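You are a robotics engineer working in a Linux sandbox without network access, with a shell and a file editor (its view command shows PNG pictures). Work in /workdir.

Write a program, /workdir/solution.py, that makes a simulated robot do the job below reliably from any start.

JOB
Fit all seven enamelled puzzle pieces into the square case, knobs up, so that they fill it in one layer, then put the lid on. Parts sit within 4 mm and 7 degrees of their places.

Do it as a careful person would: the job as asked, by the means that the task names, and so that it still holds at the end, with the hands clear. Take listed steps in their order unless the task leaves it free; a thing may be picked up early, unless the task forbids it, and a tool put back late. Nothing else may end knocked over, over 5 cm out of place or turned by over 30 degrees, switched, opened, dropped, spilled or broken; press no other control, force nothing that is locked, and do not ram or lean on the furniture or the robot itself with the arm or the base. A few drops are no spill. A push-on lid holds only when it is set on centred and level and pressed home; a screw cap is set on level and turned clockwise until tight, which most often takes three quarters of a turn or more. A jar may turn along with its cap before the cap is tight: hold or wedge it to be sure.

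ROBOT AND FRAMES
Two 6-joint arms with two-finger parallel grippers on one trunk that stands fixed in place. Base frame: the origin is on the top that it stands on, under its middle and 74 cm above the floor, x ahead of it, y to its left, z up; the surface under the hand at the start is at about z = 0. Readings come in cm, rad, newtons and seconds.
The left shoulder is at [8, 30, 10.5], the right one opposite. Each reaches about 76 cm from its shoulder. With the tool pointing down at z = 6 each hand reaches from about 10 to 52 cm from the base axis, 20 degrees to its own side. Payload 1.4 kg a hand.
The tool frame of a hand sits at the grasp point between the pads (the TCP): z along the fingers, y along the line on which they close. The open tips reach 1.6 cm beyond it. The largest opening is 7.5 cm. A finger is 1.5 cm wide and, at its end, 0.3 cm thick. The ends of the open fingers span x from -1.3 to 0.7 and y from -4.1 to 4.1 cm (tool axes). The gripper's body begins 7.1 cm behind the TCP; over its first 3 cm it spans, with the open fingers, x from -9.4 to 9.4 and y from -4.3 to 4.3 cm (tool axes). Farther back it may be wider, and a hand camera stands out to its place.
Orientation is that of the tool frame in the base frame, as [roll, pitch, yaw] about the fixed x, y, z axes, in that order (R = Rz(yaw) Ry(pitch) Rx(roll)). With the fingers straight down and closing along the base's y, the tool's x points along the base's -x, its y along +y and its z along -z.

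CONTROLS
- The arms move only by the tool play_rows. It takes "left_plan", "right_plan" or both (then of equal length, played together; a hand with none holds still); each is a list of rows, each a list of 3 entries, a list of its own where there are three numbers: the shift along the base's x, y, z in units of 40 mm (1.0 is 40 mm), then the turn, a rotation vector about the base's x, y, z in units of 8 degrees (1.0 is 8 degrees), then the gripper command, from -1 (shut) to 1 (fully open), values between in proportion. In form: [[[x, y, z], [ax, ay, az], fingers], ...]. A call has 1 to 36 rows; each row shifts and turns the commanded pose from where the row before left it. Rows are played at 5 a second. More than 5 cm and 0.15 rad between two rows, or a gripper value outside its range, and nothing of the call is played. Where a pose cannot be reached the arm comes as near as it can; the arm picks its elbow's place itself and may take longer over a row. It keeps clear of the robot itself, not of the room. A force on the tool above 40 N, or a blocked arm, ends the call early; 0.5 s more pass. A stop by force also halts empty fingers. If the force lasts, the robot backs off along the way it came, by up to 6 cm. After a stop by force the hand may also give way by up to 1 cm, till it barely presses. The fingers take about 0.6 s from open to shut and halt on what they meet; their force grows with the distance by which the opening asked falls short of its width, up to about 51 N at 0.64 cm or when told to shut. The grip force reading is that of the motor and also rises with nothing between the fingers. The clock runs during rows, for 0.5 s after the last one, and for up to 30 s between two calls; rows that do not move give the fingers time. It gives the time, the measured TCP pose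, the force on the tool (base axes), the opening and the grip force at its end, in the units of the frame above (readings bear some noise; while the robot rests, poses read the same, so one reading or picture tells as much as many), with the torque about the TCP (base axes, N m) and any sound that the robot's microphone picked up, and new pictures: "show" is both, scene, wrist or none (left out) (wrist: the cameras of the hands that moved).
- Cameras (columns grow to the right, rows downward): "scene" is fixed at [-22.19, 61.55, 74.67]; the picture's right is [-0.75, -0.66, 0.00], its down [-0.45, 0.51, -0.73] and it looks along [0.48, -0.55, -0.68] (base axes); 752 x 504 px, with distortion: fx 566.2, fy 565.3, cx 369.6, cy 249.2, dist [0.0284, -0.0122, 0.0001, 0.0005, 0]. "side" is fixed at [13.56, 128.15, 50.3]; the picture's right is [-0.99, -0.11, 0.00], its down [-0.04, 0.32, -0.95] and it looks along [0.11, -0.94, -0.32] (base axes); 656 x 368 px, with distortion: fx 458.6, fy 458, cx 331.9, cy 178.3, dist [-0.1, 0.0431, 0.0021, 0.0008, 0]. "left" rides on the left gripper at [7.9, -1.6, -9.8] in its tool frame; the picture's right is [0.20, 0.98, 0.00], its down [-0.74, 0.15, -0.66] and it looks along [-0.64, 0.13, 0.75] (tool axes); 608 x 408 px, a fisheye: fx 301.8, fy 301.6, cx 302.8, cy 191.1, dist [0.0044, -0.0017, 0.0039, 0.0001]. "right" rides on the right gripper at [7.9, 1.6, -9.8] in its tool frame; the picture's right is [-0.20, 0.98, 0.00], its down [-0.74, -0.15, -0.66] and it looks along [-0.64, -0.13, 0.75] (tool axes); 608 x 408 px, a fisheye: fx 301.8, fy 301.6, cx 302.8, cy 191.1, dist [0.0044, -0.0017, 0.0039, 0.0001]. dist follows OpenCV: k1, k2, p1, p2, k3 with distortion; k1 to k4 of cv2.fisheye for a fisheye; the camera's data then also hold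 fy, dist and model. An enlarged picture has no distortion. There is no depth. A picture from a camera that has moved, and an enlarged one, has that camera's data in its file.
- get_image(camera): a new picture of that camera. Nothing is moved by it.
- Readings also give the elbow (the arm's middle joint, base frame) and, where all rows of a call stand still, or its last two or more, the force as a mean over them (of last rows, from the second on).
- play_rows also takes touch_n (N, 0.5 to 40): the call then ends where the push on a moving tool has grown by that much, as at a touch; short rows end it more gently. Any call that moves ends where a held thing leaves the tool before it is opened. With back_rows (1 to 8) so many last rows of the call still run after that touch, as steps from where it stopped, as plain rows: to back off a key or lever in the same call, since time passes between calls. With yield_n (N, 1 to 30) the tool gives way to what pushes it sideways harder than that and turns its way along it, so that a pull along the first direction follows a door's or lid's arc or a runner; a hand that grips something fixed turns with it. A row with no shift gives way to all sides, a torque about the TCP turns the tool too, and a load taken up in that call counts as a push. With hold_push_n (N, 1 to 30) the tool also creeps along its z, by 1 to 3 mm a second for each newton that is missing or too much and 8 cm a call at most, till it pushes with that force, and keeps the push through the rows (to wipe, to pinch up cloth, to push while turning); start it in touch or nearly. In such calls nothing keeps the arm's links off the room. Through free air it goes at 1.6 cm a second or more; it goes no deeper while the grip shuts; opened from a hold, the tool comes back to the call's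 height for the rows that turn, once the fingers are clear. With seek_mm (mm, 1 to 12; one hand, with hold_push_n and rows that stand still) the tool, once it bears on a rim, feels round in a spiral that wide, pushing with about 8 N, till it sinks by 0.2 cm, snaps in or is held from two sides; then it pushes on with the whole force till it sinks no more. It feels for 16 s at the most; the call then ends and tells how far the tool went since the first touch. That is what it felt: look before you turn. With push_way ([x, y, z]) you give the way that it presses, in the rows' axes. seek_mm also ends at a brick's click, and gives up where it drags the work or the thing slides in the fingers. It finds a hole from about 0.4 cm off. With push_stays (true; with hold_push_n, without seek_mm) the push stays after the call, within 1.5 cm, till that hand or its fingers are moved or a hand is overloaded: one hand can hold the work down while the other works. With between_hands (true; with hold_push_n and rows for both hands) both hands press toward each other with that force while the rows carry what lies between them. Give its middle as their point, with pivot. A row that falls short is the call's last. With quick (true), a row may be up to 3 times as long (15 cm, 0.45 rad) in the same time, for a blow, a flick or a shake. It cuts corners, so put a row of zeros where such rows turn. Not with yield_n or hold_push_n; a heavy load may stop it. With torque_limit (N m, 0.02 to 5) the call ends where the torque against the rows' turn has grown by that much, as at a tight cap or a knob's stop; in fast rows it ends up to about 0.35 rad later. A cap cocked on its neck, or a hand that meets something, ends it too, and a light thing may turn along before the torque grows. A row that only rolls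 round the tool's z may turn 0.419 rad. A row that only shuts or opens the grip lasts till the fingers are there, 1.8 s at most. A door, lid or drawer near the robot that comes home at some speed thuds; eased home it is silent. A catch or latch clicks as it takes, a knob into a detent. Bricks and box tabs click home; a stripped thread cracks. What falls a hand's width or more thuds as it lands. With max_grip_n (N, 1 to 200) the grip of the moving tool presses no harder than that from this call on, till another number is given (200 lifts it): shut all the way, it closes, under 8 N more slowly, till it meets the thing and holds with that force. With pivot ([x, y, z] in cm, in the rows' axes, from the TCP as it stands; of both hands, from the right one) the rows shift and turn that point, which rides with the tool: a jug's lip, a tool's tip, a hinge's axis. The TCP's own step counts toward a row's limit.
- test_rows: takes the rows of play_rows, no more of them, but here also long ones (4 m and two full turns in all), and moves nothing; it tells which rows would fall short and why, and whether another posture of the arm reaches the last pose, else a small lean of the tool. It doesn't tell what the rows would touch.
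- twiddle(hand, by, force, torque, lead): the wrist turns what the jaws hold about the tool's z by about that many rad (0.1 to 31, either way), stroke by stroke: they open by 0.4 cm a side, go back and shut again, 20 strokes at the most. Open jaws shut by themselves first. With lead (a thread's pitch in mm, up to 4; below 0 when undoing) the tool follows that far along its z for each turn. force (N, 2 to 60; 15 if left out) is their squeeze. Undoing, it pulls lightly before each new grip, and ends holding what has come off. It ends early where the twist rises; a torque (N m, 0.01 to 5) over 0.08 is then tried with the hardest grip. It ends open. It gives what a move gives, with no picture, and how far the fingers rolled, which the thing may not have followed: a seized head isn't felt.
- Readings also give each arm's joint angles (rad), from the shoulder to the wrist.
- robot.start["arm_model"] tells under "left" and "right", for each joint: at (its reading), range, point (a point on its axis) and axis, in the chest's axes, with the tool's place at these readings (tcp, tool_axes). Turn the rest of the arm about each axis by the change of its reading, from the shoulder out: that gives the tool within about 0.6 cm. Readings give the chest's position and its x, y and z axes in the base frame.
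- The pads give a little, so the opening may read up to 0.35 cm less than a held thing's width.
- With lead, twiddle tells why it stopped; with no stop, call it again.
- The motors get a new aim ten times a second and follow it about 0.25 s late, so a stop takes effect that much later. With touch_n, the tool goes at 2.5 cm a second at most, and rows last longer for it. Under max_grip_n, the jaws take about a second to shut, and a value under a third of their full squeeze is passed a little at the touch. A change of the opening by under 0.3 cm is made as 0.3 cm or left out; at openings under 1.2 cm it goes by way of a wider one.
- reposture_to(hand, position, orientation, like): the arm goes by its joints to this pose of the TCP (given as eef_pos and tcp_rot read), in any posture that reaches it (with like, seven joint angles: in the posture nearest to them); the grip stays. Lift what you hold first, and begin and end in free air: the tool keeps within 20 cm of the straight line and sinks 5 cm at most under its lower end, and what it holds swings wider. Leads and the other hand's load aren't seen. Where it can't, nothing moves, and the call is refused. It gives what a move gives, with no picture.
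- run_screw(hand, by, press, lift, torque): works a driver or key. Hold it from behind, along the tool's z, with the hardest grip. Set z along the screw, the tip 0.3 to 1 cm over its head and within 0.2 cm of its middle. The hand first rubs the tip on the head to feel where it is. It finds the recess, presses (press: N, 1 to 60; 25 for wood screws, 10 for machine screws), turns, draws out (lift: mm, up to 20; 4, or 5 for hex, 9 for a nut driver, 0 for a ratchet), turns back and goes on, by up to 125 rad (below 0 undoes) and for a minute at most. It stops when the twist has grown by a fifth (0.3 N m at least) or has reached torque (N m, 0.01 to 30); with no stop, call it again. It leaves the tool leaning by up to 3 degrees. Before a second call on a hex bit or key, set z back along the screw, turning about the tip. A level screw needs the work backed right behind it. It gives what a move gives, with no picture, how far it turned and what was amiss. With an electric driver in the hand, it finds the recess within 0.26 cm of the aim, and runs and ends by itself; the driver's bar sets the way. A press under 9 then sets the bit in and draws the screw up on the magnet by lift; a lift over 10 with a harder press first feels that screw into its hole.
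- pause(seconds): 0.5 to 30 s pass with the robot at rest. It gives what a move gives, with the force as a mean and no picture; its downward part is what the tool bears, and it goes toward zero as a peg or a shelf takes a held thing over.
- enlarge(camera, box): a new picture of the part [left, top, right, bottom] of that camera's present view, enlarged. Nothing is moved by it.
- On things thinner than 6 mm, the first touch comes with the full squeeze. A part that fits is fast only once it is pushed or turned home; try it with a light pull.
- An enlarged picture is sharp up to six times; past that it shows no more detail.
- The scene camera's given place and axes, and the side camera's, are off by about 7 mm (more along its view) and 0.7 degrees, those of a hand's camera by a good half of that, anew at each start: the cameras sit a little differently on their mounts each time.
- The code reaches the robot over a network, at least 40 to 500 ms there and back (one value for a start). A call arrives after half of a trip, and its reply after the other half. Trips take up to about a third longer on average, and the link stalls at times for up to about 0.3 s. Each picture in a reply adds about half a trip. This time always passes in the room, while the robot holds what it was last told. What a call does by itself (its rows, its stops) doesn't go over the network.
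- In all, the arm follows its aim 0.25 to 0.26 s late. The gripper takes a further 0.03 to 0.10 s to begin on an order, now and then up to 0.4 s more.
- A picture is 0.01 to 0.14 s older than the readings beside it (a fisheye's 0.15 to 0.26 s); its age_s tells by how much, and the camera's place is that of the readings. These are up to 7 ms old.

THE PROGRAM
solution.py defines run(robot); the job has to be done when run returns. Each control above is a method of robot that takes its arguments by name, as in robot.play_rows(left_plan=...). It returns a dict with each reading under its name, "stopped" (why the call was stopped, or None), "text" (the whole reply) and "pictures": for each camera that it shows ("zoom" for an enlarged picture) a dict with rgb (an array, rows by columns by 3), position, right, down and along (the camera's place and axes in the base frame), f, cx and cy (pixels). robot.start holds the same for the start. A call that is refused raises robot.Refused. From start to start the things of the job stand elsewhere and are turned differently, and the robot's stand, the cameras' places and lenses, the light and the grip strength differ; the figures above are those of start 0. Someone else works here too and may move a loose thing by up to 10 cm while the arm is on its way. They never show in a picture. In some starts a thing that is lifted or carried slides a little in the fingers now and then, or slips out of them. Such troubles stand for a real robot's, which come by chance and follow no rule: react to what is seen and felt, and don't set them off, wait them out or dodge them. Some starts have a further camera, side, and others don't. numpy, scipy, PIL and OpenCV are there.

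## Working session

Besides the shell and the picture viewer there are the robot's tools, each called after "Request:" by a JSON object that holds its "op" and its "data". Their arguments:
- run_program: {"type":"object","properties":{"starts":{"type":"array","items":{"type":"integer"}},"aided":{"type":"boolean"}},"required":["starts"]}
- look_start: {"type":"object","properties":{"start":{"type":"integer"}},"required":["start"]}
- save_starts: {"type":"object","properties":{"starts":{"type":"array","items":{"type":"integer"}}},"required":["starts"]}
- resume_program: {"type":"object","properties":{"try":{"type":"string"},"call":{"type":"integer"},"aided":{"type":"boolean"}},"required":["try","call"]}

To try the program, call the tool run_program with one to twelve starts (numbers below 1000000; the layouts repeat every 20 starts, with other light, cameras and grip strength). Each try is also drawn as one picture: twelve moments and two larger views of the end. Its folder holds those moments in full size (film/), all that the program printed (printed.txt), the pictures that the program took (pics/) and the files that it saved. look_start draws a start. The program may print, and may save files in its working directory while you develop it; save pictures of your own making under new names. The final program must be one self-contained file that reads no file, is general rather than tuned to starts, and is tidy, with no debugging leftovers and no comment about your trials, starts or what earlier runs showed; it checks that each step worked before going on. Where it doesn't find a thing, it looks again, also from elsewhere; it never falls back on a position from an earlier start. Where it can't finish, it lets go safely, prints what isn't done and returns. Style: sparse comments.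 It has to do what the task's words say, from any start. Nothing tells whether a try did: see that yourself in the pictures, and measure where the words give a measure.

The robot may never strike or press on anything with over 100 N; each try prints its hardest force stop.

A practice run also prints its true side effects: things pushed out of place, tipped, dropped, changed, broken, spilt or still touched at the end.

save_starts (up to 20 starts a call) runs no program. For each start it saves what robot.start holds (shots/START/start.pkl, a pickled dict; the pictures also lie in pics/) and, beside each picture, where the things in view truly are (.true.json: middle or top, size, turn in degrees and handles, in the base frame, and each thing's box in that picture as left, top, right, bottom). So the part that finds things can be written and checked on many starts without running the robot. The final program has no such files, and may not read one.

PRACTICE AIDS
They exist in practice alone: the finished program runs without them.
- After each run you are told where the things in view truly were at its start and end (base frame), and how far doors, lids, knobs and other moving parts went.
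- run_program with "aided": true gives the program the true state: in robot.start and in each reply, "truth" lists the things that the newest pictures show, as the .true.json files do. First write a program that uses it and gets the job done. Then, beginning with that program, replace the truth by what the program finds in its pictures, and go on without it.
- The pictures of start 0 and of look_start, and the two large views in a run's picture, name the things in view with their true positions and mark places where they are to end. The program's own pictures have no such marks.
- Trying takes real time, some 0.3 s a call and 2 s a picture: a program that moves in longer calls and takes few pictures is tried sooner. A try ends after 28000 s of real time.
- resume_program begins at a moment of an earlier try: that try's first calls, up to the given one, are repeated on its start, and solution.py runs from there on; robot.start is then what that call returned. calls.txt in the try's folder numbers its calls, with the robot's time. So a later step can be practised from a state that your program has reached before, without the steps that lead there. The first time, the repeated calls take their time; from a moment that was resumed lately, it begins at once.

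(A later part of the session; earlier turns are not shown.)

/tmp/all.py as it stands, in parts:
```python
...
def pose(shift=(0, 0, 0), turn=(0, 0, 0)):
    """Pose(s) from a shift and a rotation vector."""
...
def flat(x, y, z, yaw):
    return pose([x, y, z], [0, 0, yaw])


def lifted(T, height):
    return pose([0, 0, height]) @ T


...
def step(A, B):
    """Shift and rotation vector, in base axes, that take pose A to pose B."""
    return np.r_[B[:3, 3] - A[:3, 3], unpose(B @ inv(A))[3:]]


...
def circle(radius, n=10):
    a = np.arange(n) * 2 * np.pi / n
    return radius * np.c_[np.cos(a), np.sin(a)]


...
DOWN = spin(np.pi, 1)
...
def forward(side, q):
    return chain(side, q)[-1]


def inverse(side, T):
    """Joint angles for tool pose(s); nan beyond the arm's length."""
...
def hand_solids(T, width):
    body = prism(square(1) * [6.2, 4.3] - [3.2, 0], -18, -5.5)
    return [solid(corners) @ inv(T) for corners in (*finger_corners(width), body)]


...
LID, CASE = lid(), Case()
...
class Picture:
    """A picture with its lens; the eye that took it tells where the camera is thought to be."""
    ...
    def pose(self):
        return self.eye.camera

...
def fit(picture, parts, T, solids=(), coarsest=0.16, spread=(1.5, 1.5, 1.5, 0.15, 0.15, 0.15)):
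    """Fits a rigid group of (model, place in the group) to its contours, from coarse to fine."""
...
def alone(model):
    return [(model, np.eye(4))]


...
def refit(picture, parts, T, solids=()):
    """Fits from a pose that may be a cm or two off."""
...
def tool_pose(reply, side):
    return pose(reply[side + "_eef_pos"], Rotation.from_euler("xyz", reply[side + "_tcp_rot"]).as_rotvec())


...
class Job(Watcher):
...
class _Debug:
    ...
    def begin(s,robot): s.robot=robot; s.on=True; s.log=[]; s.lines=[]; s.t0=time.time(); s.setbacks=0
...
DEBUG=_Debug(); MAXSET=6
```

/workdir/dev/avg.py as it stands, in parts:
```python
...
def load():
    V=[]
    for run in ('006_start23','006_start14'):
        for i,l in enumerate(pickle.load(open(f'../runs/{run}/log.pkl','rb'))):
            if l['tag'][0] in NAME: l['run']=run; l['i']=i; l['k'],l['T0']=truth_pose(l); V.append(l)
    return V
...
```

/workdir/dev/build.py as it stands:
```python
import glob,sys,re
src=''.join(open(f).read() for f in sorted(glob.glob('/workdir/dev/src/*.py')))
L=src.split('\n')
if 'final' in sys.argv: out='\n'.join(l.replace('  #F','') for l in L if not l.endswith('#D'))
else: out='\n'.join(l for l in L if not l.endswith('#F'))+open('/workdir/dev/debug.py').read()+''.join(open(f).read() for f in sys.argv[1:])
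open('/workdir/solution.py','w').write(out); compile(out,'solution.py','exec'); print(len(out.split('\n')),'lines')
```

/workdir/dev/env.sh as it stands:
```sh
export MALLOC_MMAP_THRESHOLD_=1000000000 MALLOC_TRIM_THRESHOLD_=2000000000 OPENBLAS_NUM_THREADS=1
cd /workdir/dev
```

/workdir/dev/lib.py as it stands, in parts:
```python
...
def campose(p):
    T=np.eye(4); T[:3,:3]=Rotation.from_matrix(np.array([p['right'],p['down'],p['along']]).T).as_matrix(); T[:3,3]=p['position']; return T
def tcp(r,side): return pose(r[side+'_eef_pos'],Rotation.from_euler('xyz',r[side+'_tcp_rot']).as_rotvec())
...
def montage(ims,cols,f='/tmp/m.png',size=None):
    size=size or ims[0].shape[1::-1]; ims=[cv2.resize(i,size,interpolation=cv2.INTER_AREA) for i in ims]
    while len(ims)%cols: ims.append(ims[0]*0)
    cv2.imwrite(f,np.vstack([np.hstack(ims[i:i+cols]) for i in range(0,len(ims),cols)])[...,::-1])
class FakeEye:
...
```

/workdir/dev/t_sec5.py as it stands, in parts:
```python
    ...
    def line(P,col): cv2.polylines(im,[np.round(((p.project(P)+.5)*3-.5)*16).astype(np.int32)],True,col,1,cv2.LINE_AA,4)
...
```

View /tmp/m.png

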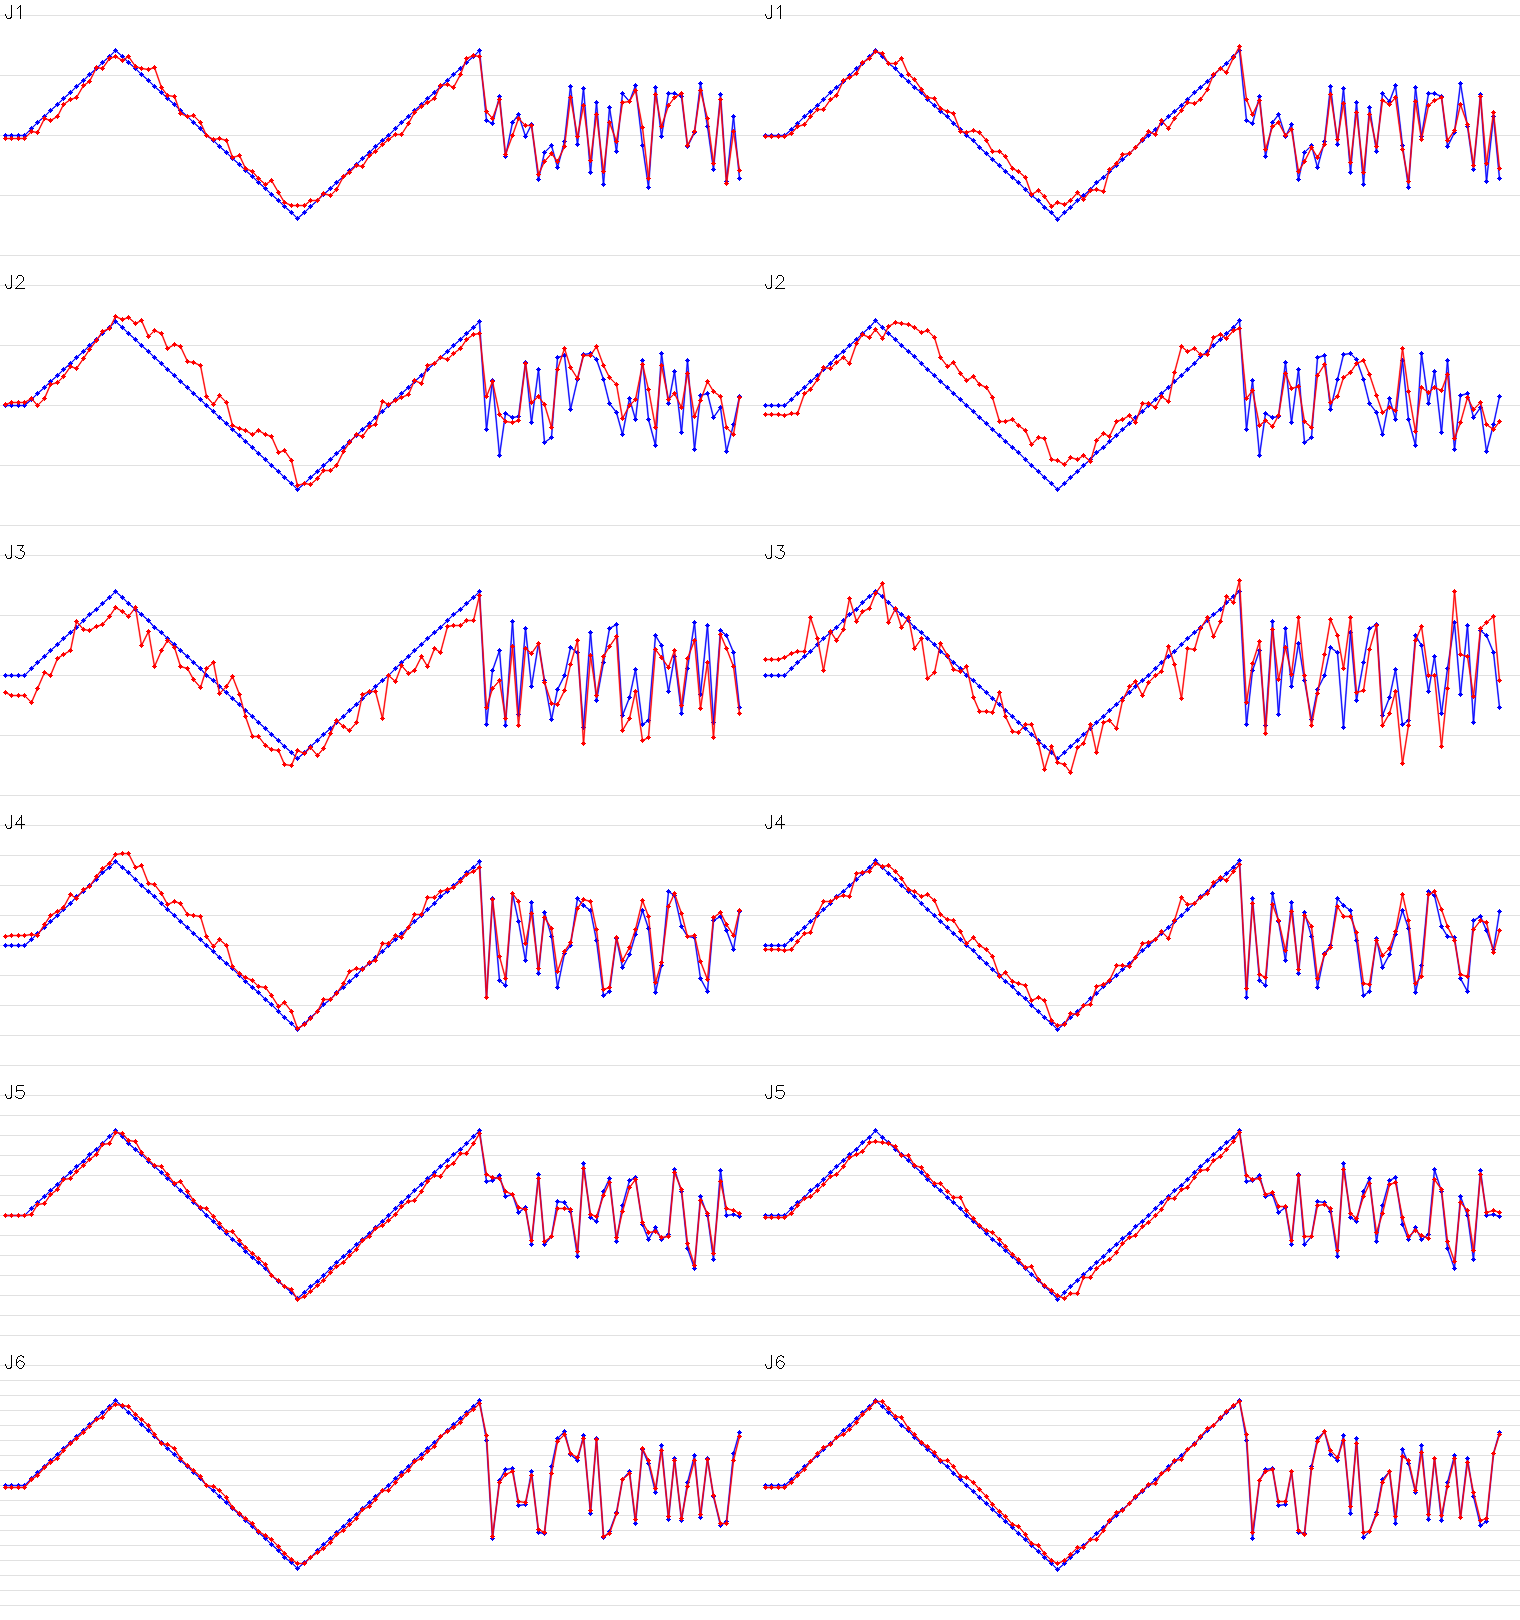

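```bash
. /workdir/dev/env.sh; cat > t_fric2.py <<'E'
from lib import *
o=pickle.load(open(sorted(glob.glob('/workdir/runs/*/fric.pkl'))[-1],'rb'))
E=np.array([step(forward('right',x[1]),forward('right',x[2])) for x in o])*[1,1,1,57,57,57]
for i in list(range(0,32)): print(o[i][0],E[i],o[i][3],round(o[i][4],1))
r=np.array([x[0]=='ramp' for x in o]); D=np.diff(E,axis=0)[r[1:]]
print('ramp diff std',D.std(0),'err std',E[r].std(0),'lag1',[(D[1:,k]*D[:-1,k]).mean()/D[:,k].var() for k in range(3)])
r=np.array([x[0]=='rand' for x in o]); print('rand',E[r][::2].mean(0),E[r][::2].std(0),E[r][1::2].std(0))
E
python t_fric2.py; grep -E "expects.*case|align" ../runs/014_start3/notes.txt | awk '$1>500 && $1<660' | cut -c1-110 | head -40
```

```text
far [ 0.03 -0.05  0.12 -0.03 -0.02  0.09] [-1.6, -1.8, -1.6] 5.6
rest [ 0.04 -0.04  0.12 -0.03 -0.02  0.09] [-1.7, -1.4, -1.2] 6.4
rest [ 0.04 -0.04  0.12 -0.03 -0.02  0.09] [-2.0, -2.3, -1.5] 7.2
rest [ 0.04 -0.04  0.12 -0.03 -0.02  0.09] [-1.5, -1.3, -1.4] 8.1
ramp [ 0.18  0.03  0.2   0.1  -0.47 -0.01] [0.5, 0.5, 0.7] 9.1
ramp [ 0.24  0.04  0.27  0.45 -0.57  0.  ] [0.2, -0.3, 1.0] 10.1
ramp [ 0.13 -0.04  0.21  0.03 -0.51  0.02] [2.4, 1.9, 1.1] 11.1
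ramp [ 0.17 -0.06  0.19  0.08 -0.34 -0.08] [-0.2, -0.8, -0.5] 12.1
ramp [ 0.17 -0.11  0.15  0.03 -0.3   0.05] [-6.0, -5.6, -3.4] 13.1
ramp [ 0.11  0.01  0.17  0.24 -0.24  0.01] [-0.4, -1.2, -0.1] 14.1
ramp [ 0.11 -0.12  0.15 -0.17 -0.24 -0.07] [-1.6, -1.0, -0.3] 15.1
ramp [ 0.12 -0.14  0.07 -0.04 -0.24 -0.06] [0.4, 1.6, 0.3] 16.1
ramp [ 0.11 -0.06  0.12 -0.   -0.3   0.07] [-1.8, -0.3, 0.0] 17.2
ramp [ 0.19 -0.01  0.12  0.15 -0.42 -0.02] [6.2, 5.8, 2.6] 18.3
ramp [ 0.1   0.01  0.11 -0.01 -0.34  0.06] [0.6, -0.5, 0.4] 19.3
ramp [ 0.12 -0.02  0.12  0.1  -0.16  0.18] [0.9, 0.0, 0.8] 20.3
ramp [ 0.14 -0.03  0.12 -0.05 -0.41  0.12] [1.4, 0.8, 0.2] 21.3
ramp [ 0.07 -0.05  0.07 -0.03 -0.03  0.12] [-1.6, -2.4, -0.6] 22.3
ramp [-0.08 -0.04  0.07 -0.1   0.35 -0.15] [-1.0, -1.7, -1.4] 23.3
ramp [-0.22 -0.04  0.   -0.46  0.57 -0.32] [-0.9, -0.6, -0.9] 24.4
ramp [-0.22 -0.01 -0.11 -0.25  0.71 -0.25] [0.6, 0.6, -0.3] 25.4
ramp [-0.15  0.04  0.   -0.34  0.48 -0.26] [-0.6, -0.8, -1.4] 26.4
ramp [-0.14  0.1  -0.06 -0.21  0.25 -0.16] [3.7, 4.4, 1.3] 27.4
ramp [-0.12  0.22 -0.01 -0.11  0.19  0.16] [6.3, 5.2, 2.8] 28.4
ramp [-0.12  0.08 -0.15 -0.15  0.58  0.13] [1.3, 3.1, 0.7] 29.4
ramp [-0.12  0.05 -0.18 -0.22  0.48 -0.28] [1.4, 1.1, 0.6] 30.4
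ramp [-0.22 -0.02 -0.25 -0.62  0.71 -0.29] [1.6, 1.8, 0.1] 31.4
ramp [-0.19 -0.02 -0.2  -0.3   0.98 -0.21] [-0.8, -0.9, -1.0] 32.5
ramp [-0.14 -0.01 -0.15 -0.27  0.66 -0.1 ] [-1.7, -0.8, -0.2] 33.5
ramp [-0.19 -0.   -0.17 -0.5   0.65 -0.05] [2.9, 1.8, 0.7] 34.5
ramp [-0.21 -0.06 -0.17 -0.65  0.74 -0.06] [2.0, 2.7, 1.4] 35.5
ramp [-0.17 -0.05 -0.1  -0.15  0.59  0.03] [0.8, 1.1, 1.1] 36.5
ramp diff std [0.07 0.06 0.07 0.2  0.2  0.15] err std [0.11 0.12 0.15 0.28 0.4  0.16] lag1 [np.float64(-0.2672588583803804), np.float64(-0.22807095932295776), np.float64(-0.3155580371851175)]
rand [-0.03  0.02 -0.04 -0.03  0.15 -0.02] [0.11 0.13 0.2  0.31 0.38 0.23] [0.12 0.14 0.21 0.27 0.36 0.27]
 515.7 p149 expects left case 0.58 [-0.14 -0.08 -0.03 0.09 -0.77 -0.47] 4.54
 523.7 p152 expects left case 0.73 [-0.08 -0.07 -0.01 -0.47 -0.09 -0.11] 2.37
 523.7 p152 align [0.10 -0.01 -0.06] 0.10 0.08
 529.6 p154 expects left case 0.72 [0.03 -0.01 -0.03 -0.33 -0.18 0.02] 1.51
 529.6 p154 align [0.01 -0.08 0.23] 0.08 0.08
 535.5 p156 expects left case 0.70 [-0.03 -0.04 0.02 -0.32 -0.07 -0.05] 1.00
 535.5 p156 align [0.21 -0.08 0.13] 0.23 0.08
 541.5 p158 expects left case 0.72 [-0.07 -0.09 0.01 -0.24 -0.17 -0.18] 1.56
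 541.5 p158 align [0.12 0.02 -0.05] 0.12 0.08
 547.2 p160 expects left case 0.73 [-0.05 -0.07 -0.01 -0.20 -0.05 -0.11] 1.04
 547.2 p160 align [0.05 0.00 0.11] 0.05 0.08
 556.1 p162 expects left case 0.79 [0.00 -0.04 -0.00 -0.14 -0.14 -0.03] 0.31
 556.1 p162 align [0.05 -0.03 -0.03] 0.07 0.10
 562.1 p163 expects left case 0.80 [0.00 -0.09 0.02 -0.26 0.20 -0.20] 0.82
 585.4 p167 expects right case 0.82 [0.06 0.12 0.09 -0.56 -0.43 0.33] 5.02
 592.6 p170 expects right case 0.80 [0.10 -0.07 0.18 -0.47 -0.35 -0.05] 4.44
 592.6 p170 align [0.07 -0.06 -0.23] 0.10 0.08
 598.8 p172 expects right case 0.78 [0.07 -0.03 -0.01 -0.46 -0.27 -0.08] 2.41
 598.8 p172 align [0.08 -0.08 -0.03] 0.11 0.08
 604.7 p174 expects right case 0.80 [0.02 -0.02 0.05 -0.35 -0.20 0.04] 1.38
 604.7 p174 align [0.07 -0.08 -0.10] 0.11 0.08
 610.7 p176 expects right case 0.79 [0.01 -0.05 0.04 -0.39 -0.16 0.05] 1.54
 610.7 p176 align [0.17 0.03 0.15] 0.18 0.08
 614.9 p178 expects right case 0.79 [0.05 -0.01 0.02 -0.27 -0.24 -0.01] 1.28
 614.9 p178 align [0.07 -0.09 0.03] 0.12 0.08
 621.1 p180 expects right case 0.79 [0.03 -0.03 0.03 -0.19 -0.11 -0.01] 0.50
 621.1 p180 align [0.15 -0.13 -0.11] 0.20 0.08
 631.1 p182 expects right case 0.78 [-0.01 0.01 0.07 -0.02 -0.01 -0.04] 0.42
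 631.1 p182 align [0.09 -0.16 -0.21] 0.19 0.08
 637.1 p184 expects right case 0.78 [0.01 -0.04 0.02 -0.21 -0.02 0.01] 0.35
 637.1 p184 align [0.10 0.01 0.12] 0.11 0.08
 643.0 p186 expects right case 0.79 [0.08 -0.07 0.02 -0.16 -0.09 -0.02] 1.01
 643.0 p186 align [0.11 -0.00 -0.08] 0.12 0.08
 649.1 p188 expects right case 0.78 [0.04 -0.06 0.04 -0.16 -0.09 -0.04] 0.75
 649.1 p188 align [0.16 -0.00 0.03] 0.16 0.08
 655.4 p190 expects right case 0.77 [0.00 -0.01 -0.00 -0.17 -0.06 0.04] 0.25
 655.4 p190 align [0.22 0.03 0.06] 0.23 0.08
```

```bash
. /workdir/dev/env.sh; cat > probe2.py <<'E'

def run(robot):
    import pickle
    DEBUG.begin(robot)
    job=Job(robot); DEBUG.job=job
    side='right'; out=[]
    C=[tool_pose(robot.start,side)]
    def go(Ts,rest=1,tag='',pic=False):
        rows=[]
        for T in Ts:
            d=step(C[0],T); C[0]=T
            rows.append([(d[:3]/4).tolist(),(np.degrees(d[3:])/8).tolist(),1.0])
        rows+=[[[0,0,0],[0,0,0],1.0]]*rest
        r=robot.play_rows(right_plan=rows)
        p=robot.enlarge(camera='right',box=[170,0,430,260])['pictures']['zoom'] if pic else None
        out.append((tag,C[0],tool_pose(r,side),np.array(r['right_joint angles']),r[side+'_force'],p))
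    H=C[0]
    for i in range(3): H=lifted(H,-0.3); go([H],tag='far')
    for i in range(12): H=lifted(H,-0.15); go([H],tag='down',pic=True)
    for i in range(8): H=lifted(H,-0.001); go([H],tag='tiny',pic=True)
    for i in range(10): H=pose([0.05,0,0])@H; go([H],tag='x',pic=True)
    for i in range(20): H=lifted(H,0.1); go([H],tag='up')
    pickle.dump(out,open('fric.pkl','wb'))
E
python build.py probe2.py; cat > t_fric3.py <<'E'
from lib import *
o=pickle.load(open(sorted(glob.glob('/workdir/runs/*/fric.pkl'))[-1],'rb'))
st=pickle.load(open('/workdir/shots/3/start.pkl','rb')); mount=inv(tcp(st,'right'))@campose(st['pictures']['right'])
L=flat(41.8,-32.1,4.3,np.radians(7)); first=True; K=[1,1,1,57,57,57]
for tag,C,T,j,F,p in o:
    s='%5s read-cmd %s'%(tag,step(C,T)*K)
    q=inverse('right',T); s+=' ik-joint %s'%np.degrees([q[0]-j[0],q[1]-j[1],q[2]-j[3]])
    if p is not None:
        cam=campose(p); s+=' cam-read %s'%(step(T,cam@inv(mount))*K)[:3]
        pic=Picture(p,FakeEye(cam,hand_solids(T,7.5)))
        if first: L=refit(pic,alone(LID),L).pose; first=False
        f=fit(pic,alone(LID),L); true=L@inv(f.pose)@cam@inv(mount); s+=' vis-read %s %.2f'%((step(T,true)*K)[:3],f.quality)
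    print(s)
E
```

```text
1430 lines
```

Request:
{"op": "run_program", "data": {"starts": [3], "aided": true}}

```text
start 3: the program ran to its end; ended at 58 s after 83 calls; force stops 0; side effects: none; picture: runs/018_start3/film.png
truly, at the start (base frame, cm): square case middle [32.1, -1.8, 1.4], turned -88.0 degrees; large triangle middle [37.8, 24.5, 2.6], turned 38.0 degrees; large triangle middle [27.4, 40.8, 2.3], turned 151.0 degrees; medium triangle middle [45.1, 14.8, 2.6], turned 0.0 degrees; square block middle [46.2, 35.6, 2.6], turned -134.0 degrees; slanted block middle [25.5, 16.7, 2.6], turned -86.0 degrees; small triangle middle [22.4, -22.0, 2.6], turned 77.0 degrees; small triangle middle [23.2, -39.9, 2.6], turned -163.0 degrees; enamelled lid middle [41.3, -32.2, 3.5], turned 7.0 degrees; puzzle board middle [36.5, 24.9, 0.5], turned -88.0 degrees; lid board middle [33.1, -27.5, 0.5], turned -83.0 degrees
truly, at the end (base frame, cm): square case middle [32.1, -1.8, 1.4], turned -88.0 degrees; large triangle middle [37.8, 24.5, 2.6], turned 38.0 degrees; large triangle middle [27.4, 40.8, 2.3], turned 151.0 degrees; medium triangle middle [45.1, 14.8, 2.6], turned 0.0 degrees; square block middle [46.2, 35.6, 2.6], turned -134.0 degrees; slanted block middle [25.5, 16.7, 2.6], turned -86.0 degrees; small triangle middle [22.4, -22.0, 2.6], turned 77.0 degrees; small triangle middle [23.2, -39.9, 2.6], turned -163.0 degrees; enamelled lid middle [41.3, -32.2, 3.5], turned 7.0 degrees; puzzle board middle [36.5, 24.9, 0.5], turned -88.0 degrees; lid board middle [33.1, -27.5, 0.5], turned -83.0 degrees
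```

```bash
. /workdir/dev/env.sh; python t_fric3.py | head -42
```

```text
  far read-cmd [0.   0.05 0.17 0.   0.   0.11] ik-joint [ 0.01 -0.04  0.15]
  far read-cmd [-0.01 -0.01  0.21 -0.06  0.11  0.  ] ik-joint [-0.07  0.01  0.05]
  far read-cmd [-0.01  0.    0.16 -0.06  0.11  0.  ] ik-joint [-0.06 -0.02  0.04]
 down read-cmd [ 0.01  0.05  0.15 -0.06  0.11  0.12] ik-joint [-0.02  0.01 -0.05] cam-read [-0.    0.   -0.02] vis-read [-0.    0.   -0.02] 0.99
 down read-cmd [ 0.01  0.02  0.21 -0.06  0.11  0.  ] ik-joint [-0.03  0.01 -0.06] cam-read [-0.02 -0.01 -0.01] vis-read [-0.01  0.03 -0.02] 0.99
 down read-cmd [-0.05  0.02  0.08 -0.    0.28 -0.  ] ik-joint [-0.05  0.02  0.01] cam-read [-0.01  0.03 -0.01] vis-read [ 0.01  0.02 -0.02] 0.99
 down read-cmd [-0.07  0.02  0.05 -0.    0.28 -0.  ] ik-joint [-0.05 -0.03  0.1 ] cam-read [ 0.   -0.01 -0.02] vis-read [ 0.04  0.02 -0.03] 0.99
 down read-cmd [-0.06  0.02  0.04 -0.    0.28 -0.  ] ik-joint [-0.05 -0.01  0.03] cam-read [-0.02 -0.02 -0.03] vis-read [ 0.    0.02 -0.02] 0.99
 down read-cmd [-0.05  0.04  0.08 -0.    0.28 -0.  ] ik-joint [-0.02  0.02  0.01] cam-read [-0.01 -0.   -0.02] vis-read [ 0.04 -0.   -0.02] 0.99
 down read-cmd [-0.12  0.05  0.01 -0.    0.4  -0.  ] ik-joint [-0.01 -0.03  0.04] cam-read [-0.    0.01 -0.02] vis-read [ 0.05 -0.02 -0.03] 0.99
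 down read-cmd [-0.09  0.03  0.04 -0.    0.28 -0.  ] ik-joint [-0.03 -0.07  0.11] cam-read [-0.   -0.01 -0.01] vis-read [ 0.06 -0.   -0.03] 0.99
 down read-cmd [-0.03  0.01  0.08 -0.    0.23  0.  ] ik-joint [-0.06  0.02 -0.07] cam-read [-0.   -0.01 -0.03] vis-read [ 0.05  0.01 -0.02] 0.99
 down read-cmd [-0.02 -0.02  0.08 -0.    0.23  0.  ] ik-joint [ 0.01  0.05 -0.06] cam-read [-0.02  0.   -0.  ] vis-read [ 0.05  0.04 -0.01] 0.99
 down read-cmd [-0.02  0.02  0.13 -0.    0.23  0.  ] ik-joint [-0.05  0.06 -0.08] cam-read [-0.01 -0.01 -0.03] vis-read [ 0.06 -0.   -0.03] 0.99
 down read-cmd [-0.1   0.02  0.09 -0.    0.28 -0.  ] ik-joint [-0.05 -0.06  0.08] cam-read [-0.    0.   -0.02] vis-read [ 0.08 -0.01 -0.01] 1.00
 tiny read-cmd [-0.1   0.02  0.09 -0.    0.28 -0.  ] ik-joint [-0.05 -0.06  0.08] cam-read [-0.    0.   -0.03] vis-read [ 0.07 -0.01 -0.02] 1.00
 tiny read-cmd [-0.1   0.02  0.09 -0.    0.28 -0.  ] ik-joint [-0.05 -0.06  0.08] cam-read [-0.    0.   -0.03] vis-read [ 0.07 -0.01 -0.02] 0.99
 tiny read-cmd [-0.1   0.02  0.09 -0.    0.28 -0.  ] ik-joint [-0.05 -0.06  0.08] cam-read [-0.    0.   -0.03] vis-read [ 0.07 -0.01 -0.02] 0.99
 tiny read-cmd [-0.1   0.02  0.09 -0.    0.28 -0.  ] ik-joint [-0.05 -0.06  0.08] cam-read [-0.    0.   -0.03] vis-read [ 0.07 -0.01 -0.02] 0.99
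 tiny read-cmd [-0.1   0.02  0.1  -0.    0.28 -0.  ] ik-joint [-0.05 -0.06  0.08] cam-read [-0.    0.   -0.03] vis-read [ 0.07 -0.01 -0.02] 1.00
 tiny read-cmd [-0.1   0.02  0.1  -0.    0.28 -0.  ] ik-joint [-0.05 -0.06  0.08] cam-read [-0.    0.   -0.03] vis-read [ 0.07 -0.01 -0.02] 0.99
 tiny read-cmd [-0.11  0.02  0.09 -0.    0.28 -0.  ] ik-joint [-0.05 -0.08  0.14] cam-read [ 0.01  0.   -0.02] vis-read [ 0.08 -0.01 -0.01] 1.00
 tiny read-cmd [-0.11  0.02  0.09 -0.    0.28 -0.  ] ik-joint [-0.05 -0.08  0.14] cam-read [ 0.01  0.   -0.02] vis-read [ 0.08 -0.01 -0.01] 0.99
    x read-cmd [-0.09  0.13  0.09 -0.06  0.23  0.12] ik-joint [ 0.09  0.03 -0.04] cam-read [ 0.02  0.01 -0.05] vis-read [ 0.06 -0.12 -0.03] 0.99
    x read-cmd [-0.16  0.04  0.07 -0.06  0.23  0.  ] ik-joint [ 0.   -0.02  0.08] cam-read [ 0.02 -0.01 -0.04] vis-read [ 0.08 -0.03 -0.01] 0.99
    x read-cmd [-0.18 -0.03  0.07 -0.06  0.23  0.  ] ik-joint [ 0.02  0.05 -0.02] cam-read [-0.01  0.   -0.04] vis-read [ 0.06  0.04 -0.01] 0.99
    x read-cmd [-0.23 -0.03  0.07 -0.06  0.23  0.  ] ik-joint [ 0.02  0.05 -0.02] cam-read [-0.    0.   -0.04] vis-read [ 0.06  0.04 -0.01] 0.99
    x read-cmd [-0.17  0.    0.05 -0.06  0.11  0.  ] ik-joint [ 0.06 -0.08  0.06] cam-read [-0.04 -0.02  0.01] vis-read [ 0.08 -0.01  0.01] 0.99
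    x read-cmd [-0.21  0.    0.05 -0.06  0.11  0.  ] ik-joint [ 0.06 -0.06  0.03] cam-read [-0.04 -0.02  0.01] vis-read [ 0.07 -0.01  0.01] 0.99
    x read-cmd [-0.13  0.03  0.14  0.   -0.11  0.06] ik-joint [-0.03  0.01  0.07] cam-read [-0.01 -0.01 -0.  ] vis-read [ 0.09 -0.03  0.01] 0.99
    x read-cmd [-0.1   0.01  0.11  0.   -0.11  0.06] ik-joint [-0.06  0.03 -0.03] cam-read [-0.02 -0.02 -0.  ] vis-read [ 0.08 -0.01  0.  ] 0.99
    x read-cmd [-0.05 -0.01  0.18  0.   -0.17  0.06] ik-joint [-0.09 -0.02 -0.06] cam-read [-0.    0.   -0.02] vis-read [ 0.1   0.01 -0.01] 0.99
    x read-cmd [-0.1  -0.01  0.19  0.   -0.17  0.06] ik-joint [-0.09 -0.02 -0.08] cam-read [-0.    0.   -0.03] vis-read [ 0.11  0.01 -0.02] 1.00
   up read-cmd [-0.1  -0.01  0.09  0.   -0.17  0.06] ik-joint [-0.09 -0.02 -0.02]
   up read-cmd [-0.05  0.    0.07 -0.06 -0.29  0.  ] ik-joint [-0.06 -0.02  0.  ]
   up read-cmd [ 0.   -0.02  0.09 -0.06 -0.29  0.  ] ik-joint [-0.09  0.09 -0.15]
   up read-cmd [ 0.03  0.02  0.14 -0.06 -0.4   0.  ] ik-joint [-0.03  0.04  0.07]
   up read-cmd [ 0.03  0.02  0.05 -0.06 -0.4   0.  ] ik-joint [-0.03  0.04  0.05]
   up read-cmd [ 0.05  0.    0.04 -0.06 -0.4   0.  ] ik-joint [-0.06 -0.02 -0.05]
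   up read-cmd [ 0.07  0.    0.02 -0.06 -0.4   0.  ] ik-joint [-0.06 -0.03  0.04]
   up read-cmd [ 0.1  -0.01  0.01 -0.06 -0.29  0.  ] ik-joint [-0.08  0.04 -0.02]
   up read-cmd [ 0.03  0.02 -0.05 -0.06 -0.17  0.  ] ik-joint [-0.03 -0.01 -0.01]
```

```bash
. /workdir/dev/env.sh; grep -E "hold|TRUTH" ../runs/014_start3/notes.txt | awk '$1>1100 && $1<1140'; cat > probe2.py <<'E'

def run(robot):
    import pickle
    DEBUG.begin(robot)
    job=Job(robot); DEBUG.job=job
    side='right'; out=[]
    C=[tool_pose(robot.start,side)]
    def go(qs,rest=1,tag=''):
        rows=[]
        for q in qs:
            T=forward(side,q); d=step(C[0],T); C[0]=T
            rows.append([(d[:3]/4).tolist(),(np.degrees(d[3:])/8).tolist(),0.0])
        rows+=[[[0,0,0],[0,0,0],0.0]]*rest
        r=robot.play_rows(right_plan=rows)
        out.append((tag,inverse(side,C[0]),inverse(side,tool_pose(r,side)),r[side+'_force'],r['time'],r['stopped'],np.array(r['right_joint angles'])))
    for H in (flat(32,-3,11,0.6)@DOWN,flat(44,-38,11,-0.8)@DOWN):
        q0=inverse(side,H); go(np.linspace(inverse(side,C[0]),q0,25)[1:],tag='far')
        for i in range(3): go([],tag='rest')
        inc=np.radians([.1,.1,.1,.2,.3,.4]); q=q0.copy()
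        for n,s in ((14,1),(28,-1),(18,1)):
            for i in range(n): q=q+s*inc; go([q],tag='ramp')
        rng=np.random.default_rng(0)
        for i in range(50):
            p=q; q=q0+inc*rng.uniform(-9,9,size=6); go([(p+q)/2,q],tag='rand',rest=1+2*(i%2))
    pickle.dump(out,open('fric.pkl','wb'))
E
python build.py probe2.py
cat > t_fric.py <<'E'
from lib import *
o=pickle.load(open(sorted(glob.glob('/workdir/runs/*/fric.pkl'))[-1],'rb'))
C=np.degrees([x[1] for x in o]); M=np.degrees([x[2] for x in o]); J=np.degrees([x[6] for x in o])[:,[0,1,3,4,5,6]]; n=len(o)//2
for j in range(6): print(np.polyfit(J[:,j],M[:,j],1), (np.polyval(np.polyfit(J[:,j],M[:,j],1),J[:,j])-M[:,j]).std())
for j in range(6):
    a,b=np.polyfit(J[:,j],M[:,j],1); a=round(a); M[:,j]=a*J[:,j]+(M[:,j]-a*J[:,j]).mean(); print(j,a,(M[:,j]-a*J[:,j]).mean())
ims=[]
for h in (0,1):
  for j in range(6):
    im=np.full((220,760,3),255,np.uint8); c=C[h*n:(h+1)*n,j]; m=M[h*n:(h+1)*n,j]; k=150
    for y in range(-8,9): cv2.line(im,(0,110-y*k//5),(760,110-y*k//5),(225,225,225) if y else (120,120,120))
    d=np.r_[0,np.diff(m)]
    for i in range(n): cv2.circle(im,(int(i*6.5+5),int(110-(m[i]-c[i])*k)),3,(255,0,0) if d[i]>.03 else (0,0,255) if d[i]<-.03 else (0,170,0),-1)
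    cv2.putText(im,'J%d'%(j+1),(4,18),0,.6,(0,0,0),1); ims.append(im)
montage([ims[h*6+j] for j in range(6) for h in (0,1)],2)
E
```

```text
1109.9 p303 hold True 0.97 436 [-0.06 0.11 0.04 0.06 -0.01 -0.06]
1113.8 p304 hold True 0.97 438 [-0.00 -0.00 -0.00 -0.01 0.01 0.00]
1116.2 p306 hold True 0.99 445 [0.00 -0.01 -0.00 0.00 -0.01 0.00]
1119.7 p308 hold True 0.98 442 [-0.00 0.00 0.00 -0.00 -0.02 0.02]
1122.6 p310 hold True 0.98 442 [-0.00 -0.00 0.00 -0.01 0.00 -0.00]
1128.3 p310 TRUTH lid-case [0.00 0.10 0.85] 3.00 1 believed [0.00 0.05 1.14 -0.05 -0.18 0.04]
1131.5 p311 hold True 0.98 449 [-0.01 -0.01 -0.27 -0.49 0.42 3.08]
1131.5 p311 TRUTH lid-case [0.00 0.10 0.75] 3.00 0 believed [0.03 0.12 0.68 -0.21 0.13 3.08]
1131.5 p312 hold True 0.98 449 [-0.00 -0.00 0.00 -0.00 0.00 -0.00]
1137.6 p312 TRUTH lid-case [0.30 0.00 1.25] 0.00 1 believed [0.29 -0.03 1.24 -0.01 -0.10 0.02]
1432 lines
```

Request:
{"op": "run_program", "data": {"starts": [3], "aided": true}}

```text
start 3: the program ran to its end; ended at 279 s after 228 calls; force stops 0; side effects: none; picture: runs/019_start3/film.png
truly, at the start (base frame, cm): square case middle [32.1, -1.8, 1.4], turned -88.0 degrees; large triangle middle [37.8, 24.5, 2.6], turned 38.0 degrees; large triangle middle [27.4, 40.8, 2.3], turned 151.0 degrees; medium triangle middle [45.1, 14.8, 2.6], turned 0.0 degrees; square block middle [46.2, 35.6, 2.6], turned -134.0 degrees; slanted block middle [25.5, 16.7, 2.6], turned -86.0 degrees; small triangle middle [22.4, -22.0, 2.6], turned 77.0 degrees; small triangle middle [23.2, -39.9, 2.6], turned -163.0 degrees; enamelled lid middle [41.3, -32.2, 3.5], turned 7.0 degrees; puzzle board middle [36.5, 24.9, 0.5], turned -88.0 degrees; lid board middle [33.1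, -27.5, 0.5], turned -83.0 degrees
truly, at the end (base frame, cm): square case middle [23.1, -4.1, 1.4], turned -90.0 degrees; large triangle middle [37.8, 24.5, 2.6], turned 38.0 degrees; large triangle middle [27.4, 40.8, 2.3], turned 151.0 degrees; medium triangle middle [45.1, 14.8, 2.6], turned 0.0 degrees; square block middle [46.2, 35.6, 2.6], turned -134.0 degrees; slanted block middle [25.5, 16.7, 2.6], turned -86.0 degrees; small triangle middle [22.4, -22.0, 2.6], turned 77.0 degrees; small triangle middle [23.2, -39.9, 2.6], turned -163.0 degrees; enamelled lid middle [41.3, -32.2, 3.5], turned 7.0 degrees; puzzle board middle [36.5, 24.9, 0.5], turned -88.0 degrees; lid board middle [33.1, -27.5, 0.5], turned -83.0 degrees
```

```bash
. /workdir/dev/env.sh; python t_fric.py
```

```text
[1.   0.01] 0.03806122762296109
[0.99 0.18] 0.06072638008035263
[1.   0.14] 0.09256874970928834
[1.   0.05] 0.07285885952943087
[-1.   90.03] 0.05097047018403992
[1.   0.01] 0.04766650232045032
0 1 0.004310175863922794
1 1 -0.004648621080434623
2 1 -0.011180336170190404
3 1 0.003306829541415368
4 -1 90.00068956974299
5 1 0.007486540154727904
```

View /tmp/m.png

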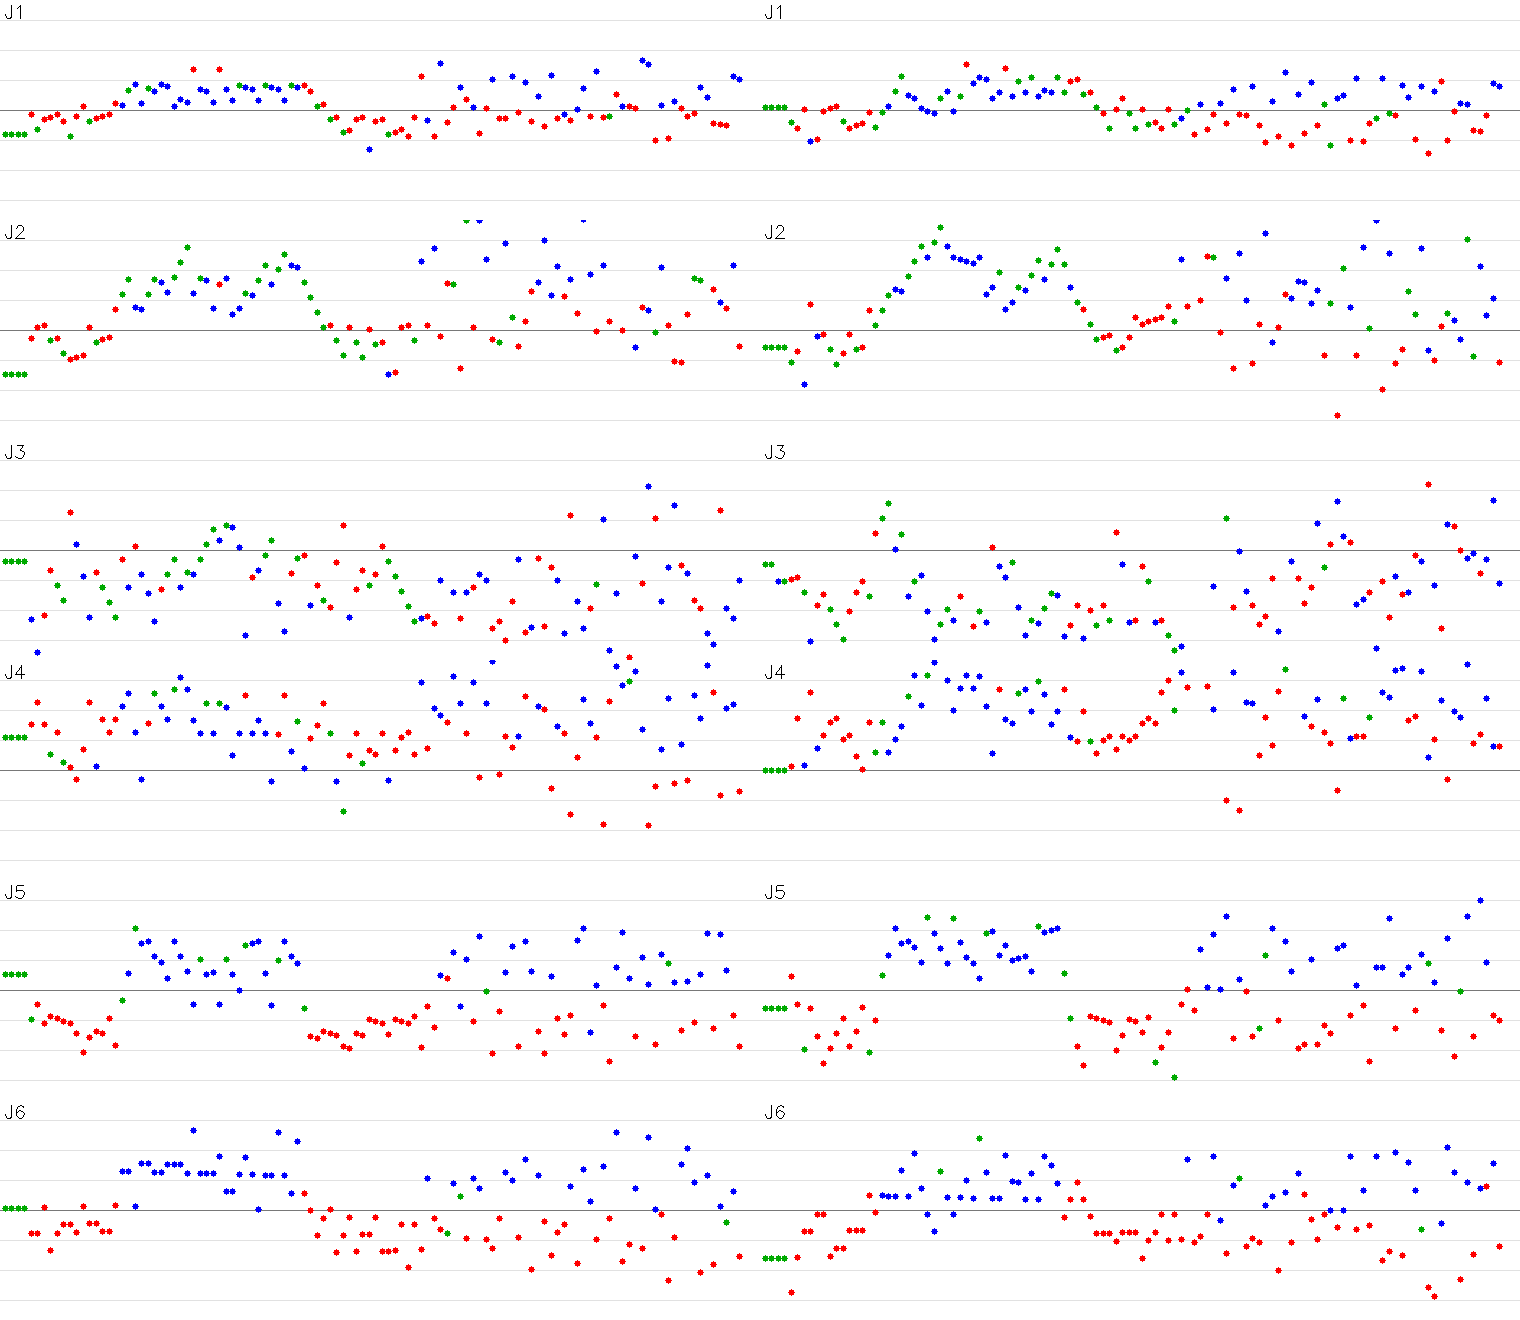

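```bash
. /workdir/dev/env.sh; cat > probe2.py <<'E'

def run(robot):
    DEBUG.begin(robot)
    job=Job(robot); DEBUG.job=job
    side='right'; C=[tool_pose(robot.start,side)]
    def go(Ts,rest=1,tag='',**k):
        rows=[]
        for T in Ts:
            d=step(C[0],T); C[0]=T
            rows.append([(d[:3]/4).tolist(),(np.degrees(d[3:])/8).tolist(),-1.0])
        rows+=[[[0,0,0],[0,0,0],-1.0]]*rest
        r=robot.play_rows(right_plan=rows,**k); j=np.array(r['right_joint angles'])
        T=forward(side,np.r_[j[0],j[1],j[3],j[4],np.pi/2-j[5],j[6]])
        if tag: print(tag,'%.2f'%C[0][2,3],'%.2f'%T[2,3],(T-C[0])[:2,3].round(2),r[side+'_force'],r['stopped'] or '', r['text'].split('\n')[0][:200] if k else '')
    H=flat(33,-14,11,0.3)@DOWN
    H=flat(46,-10,11,0.9)@DOWN; H=flat(20,-10,11,0.6)@DOWN
    go([forward(side,q) for q in np.linspace(inverse(side,C[0]),inverse(side,H),20)[1:]])
    go([lifted(H,-h) for h in (2,4,6,7,7.5)]); H=C[0]
    for i in range(15): H=lifted(H,-0.25); go([H],tag='down')
    for i in range(4): H=pose([0.2,0,0])@H; go([H],tag='side')
    for i in range(10): H=lifted(H,0.3); go([H],tag='up')
    go([],rest=8,tag='push',hold_push_n=6,push_way=[0,0,-1]); go([],tag='rest'); go([lifted(C[0],0.2)],tag='up');  go([lifted(C[0],2)],tag='up')
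E
python build.py probe2.py
```

```text
1429 lines
```

Request:
{"op": "run_program", "data": {"starts": [3], "aided": true}}

```text
start 3: the program ran to its end; ended at 41 s after 35 calls; force stops 0; side effects: none; picture: runs/020_start3/film.png
truly, at the start (base frame, cm): square case middle [32.1, -1.8, 1.4], turned -88.0 degrees; large triangle middle [37.8, 24.5, 2.6], turned 38.0 degrees; large triangle middle [27.4, 40.8, 2.3], turned 151.0 degrees; medium triangle middle [45.1, 14.8, 2.6], turned 0.0 degrees; square block middle [46.2, 35.6, 2.6], turned -134.0 degrees; slanted block middle [25.5, 16.7, 2.6], turned -86.0 degrees; small triangle middle [22.4, -22.0, 2.6], turned 77.0 degrees; small triangle middle [23.2, -39.9, 2.6], turned -163.0 degrees; enamelled lid middle [41.3, -32.2, 3.5], turned 7.0 degrees; puzzle board middle [36.5, 24.9, 0.5], turned -88.0 degrees; lid board middle [33.1, -27.5, 0.5], turned -83.0 degrees
truly, at the end (base frame, cm): square case middle [32.1, -1.8, 1.4], turned -88.0 degrees; large triangle middle [37.8, 24.5, 2.6], turned 38.0 degrees; large triangle middle [27.4, 40.8, 2.3], turned 151.0 degrees; medium triangle middle [45.1, 14.8, 2.6], turned 0.0 degrees; square block middle [46.2, 35.6, 2.6], turned -134.0 degrees; slanted block middle [25.5, 16.7, 2.6], turned -86.0 degrees; small triangle middle [22.4, -22.0, 2.6], turned 77.0 degrees; small triangle middle [23.2, -39.9, 2.6], turned -163.0 degrees; enamelled lid middle [41.3, -32.2, 3.5], turned 7.0 degrees; puzzle board middle [36.5, 24.9, 0.5], turned -88.0 degrees; lid board middle [33.1, -27.5, 0.5], turned -83.0 degrees
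down 3.25 3.53 [ 0.02 -0.05] [0.6, -0.1, 0.7]  
down 3.00 3.23 [0.06 0.  ] [-0.3, 0.1, 1.5]  
down 2.75 2.98 [0.01 0.03] [1.5, 0.1, 0.6]  
down 2.50 2.75 [-0.04 -0.03] [-0.2, 0.7, 2.2]  
down 2.25 2.47 [-0.01  0.01] [0.5, 0.3, 0.3]  
down 2.00 2.22 [0.01 0.03] [1.2, 0.6, 0.5]  
down 1.75 1.98 [-0.03  0.06] [0.6, 0.2, 0.4]  
down 1.50 1.80 [-0.   0.1] [0.7, -0.1, 1.0]  
down 1.25 1.70 [0.   0.11] [1.1, 0.6, 3.8]  
down 1.00 1.67 [-0.04  0.05] [1.6, 0.9, 5.4]  
down 0.75 1.66 [-0.01  0.09] [1.3, 1.3, 8.2]  
down 0.50 1.66 [-0.01  0.09] [1.4, 0.8, 9.0]  
down 0.25 1.66 [-0.01  0.09] [0.8, 1.0, 11.4]  
down 0.00 1.65 [0.   0.11] [0.6, 0.5, 12.7]  
down -0.25 1.62 [0.   0.03] [1.0, 0.3, 17.8]  
side -0.25 1.62 [-0.16 -0.  ] [0.2, 0.2, 15.2]  
side -0.25 1.62 [-0.35 -0.01] [-0.8, -0.9, 13.5]  
side -0.25 1.60 [-0.49 -0.03] [-2.4, -1.3, 13.9]  
side -0.25 1.65 [-0.65  0.03] [-2.8, -0.1, 13.6]  
up 0.05 1.61 [-0.66 -0.04] [-3.3, -0.8, 11.1]  
up 0.35 1.65 [-0.57 -0.01] [-3.1, -0.9, 8.9]  
up 0.65 1.66 [-0.6  -0.05] [-4.1, -1.6, 5.9]  
up 0.95 1.66 [-0.6  -0.05] [-1.8, -0.9, 5.7]  
up 1.25 1.71 [-0.62 -0.07] [-2.6, -1.3, 2.3]  
up 1.55 1.77 [-0.52 -0.08] [-2.2, -1.8, -0.4]  
up 1.85 1.81 [-0.34  0.01] [-1.0, 0.2, -1.1]  
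up 2.15 2.09 [-0.19  0.19] [-1.0, -0.5, -1.7]  
up 2.45 2.20 [-0.37  0.05] [-0.1, 0.4, -1.0]  
up 2.75 2.53 [-0.21  0.07] [-0.6, 0.8, -0.5]  
push 2.75 1.70 [-0.24  0.19] [0.1, 0.2, 6.7]  time: 38.1
rest 2.75 1.70 [-0.24  0.19] [0.3, 1.3, 5.4]  
up 2.95 1.70 [-0.24  0.19] [-0.3, 0.6, 3.9]  
up 4.95 2.94 [-0.31  0.03] [-0.2, 0.0, -0.8]
```

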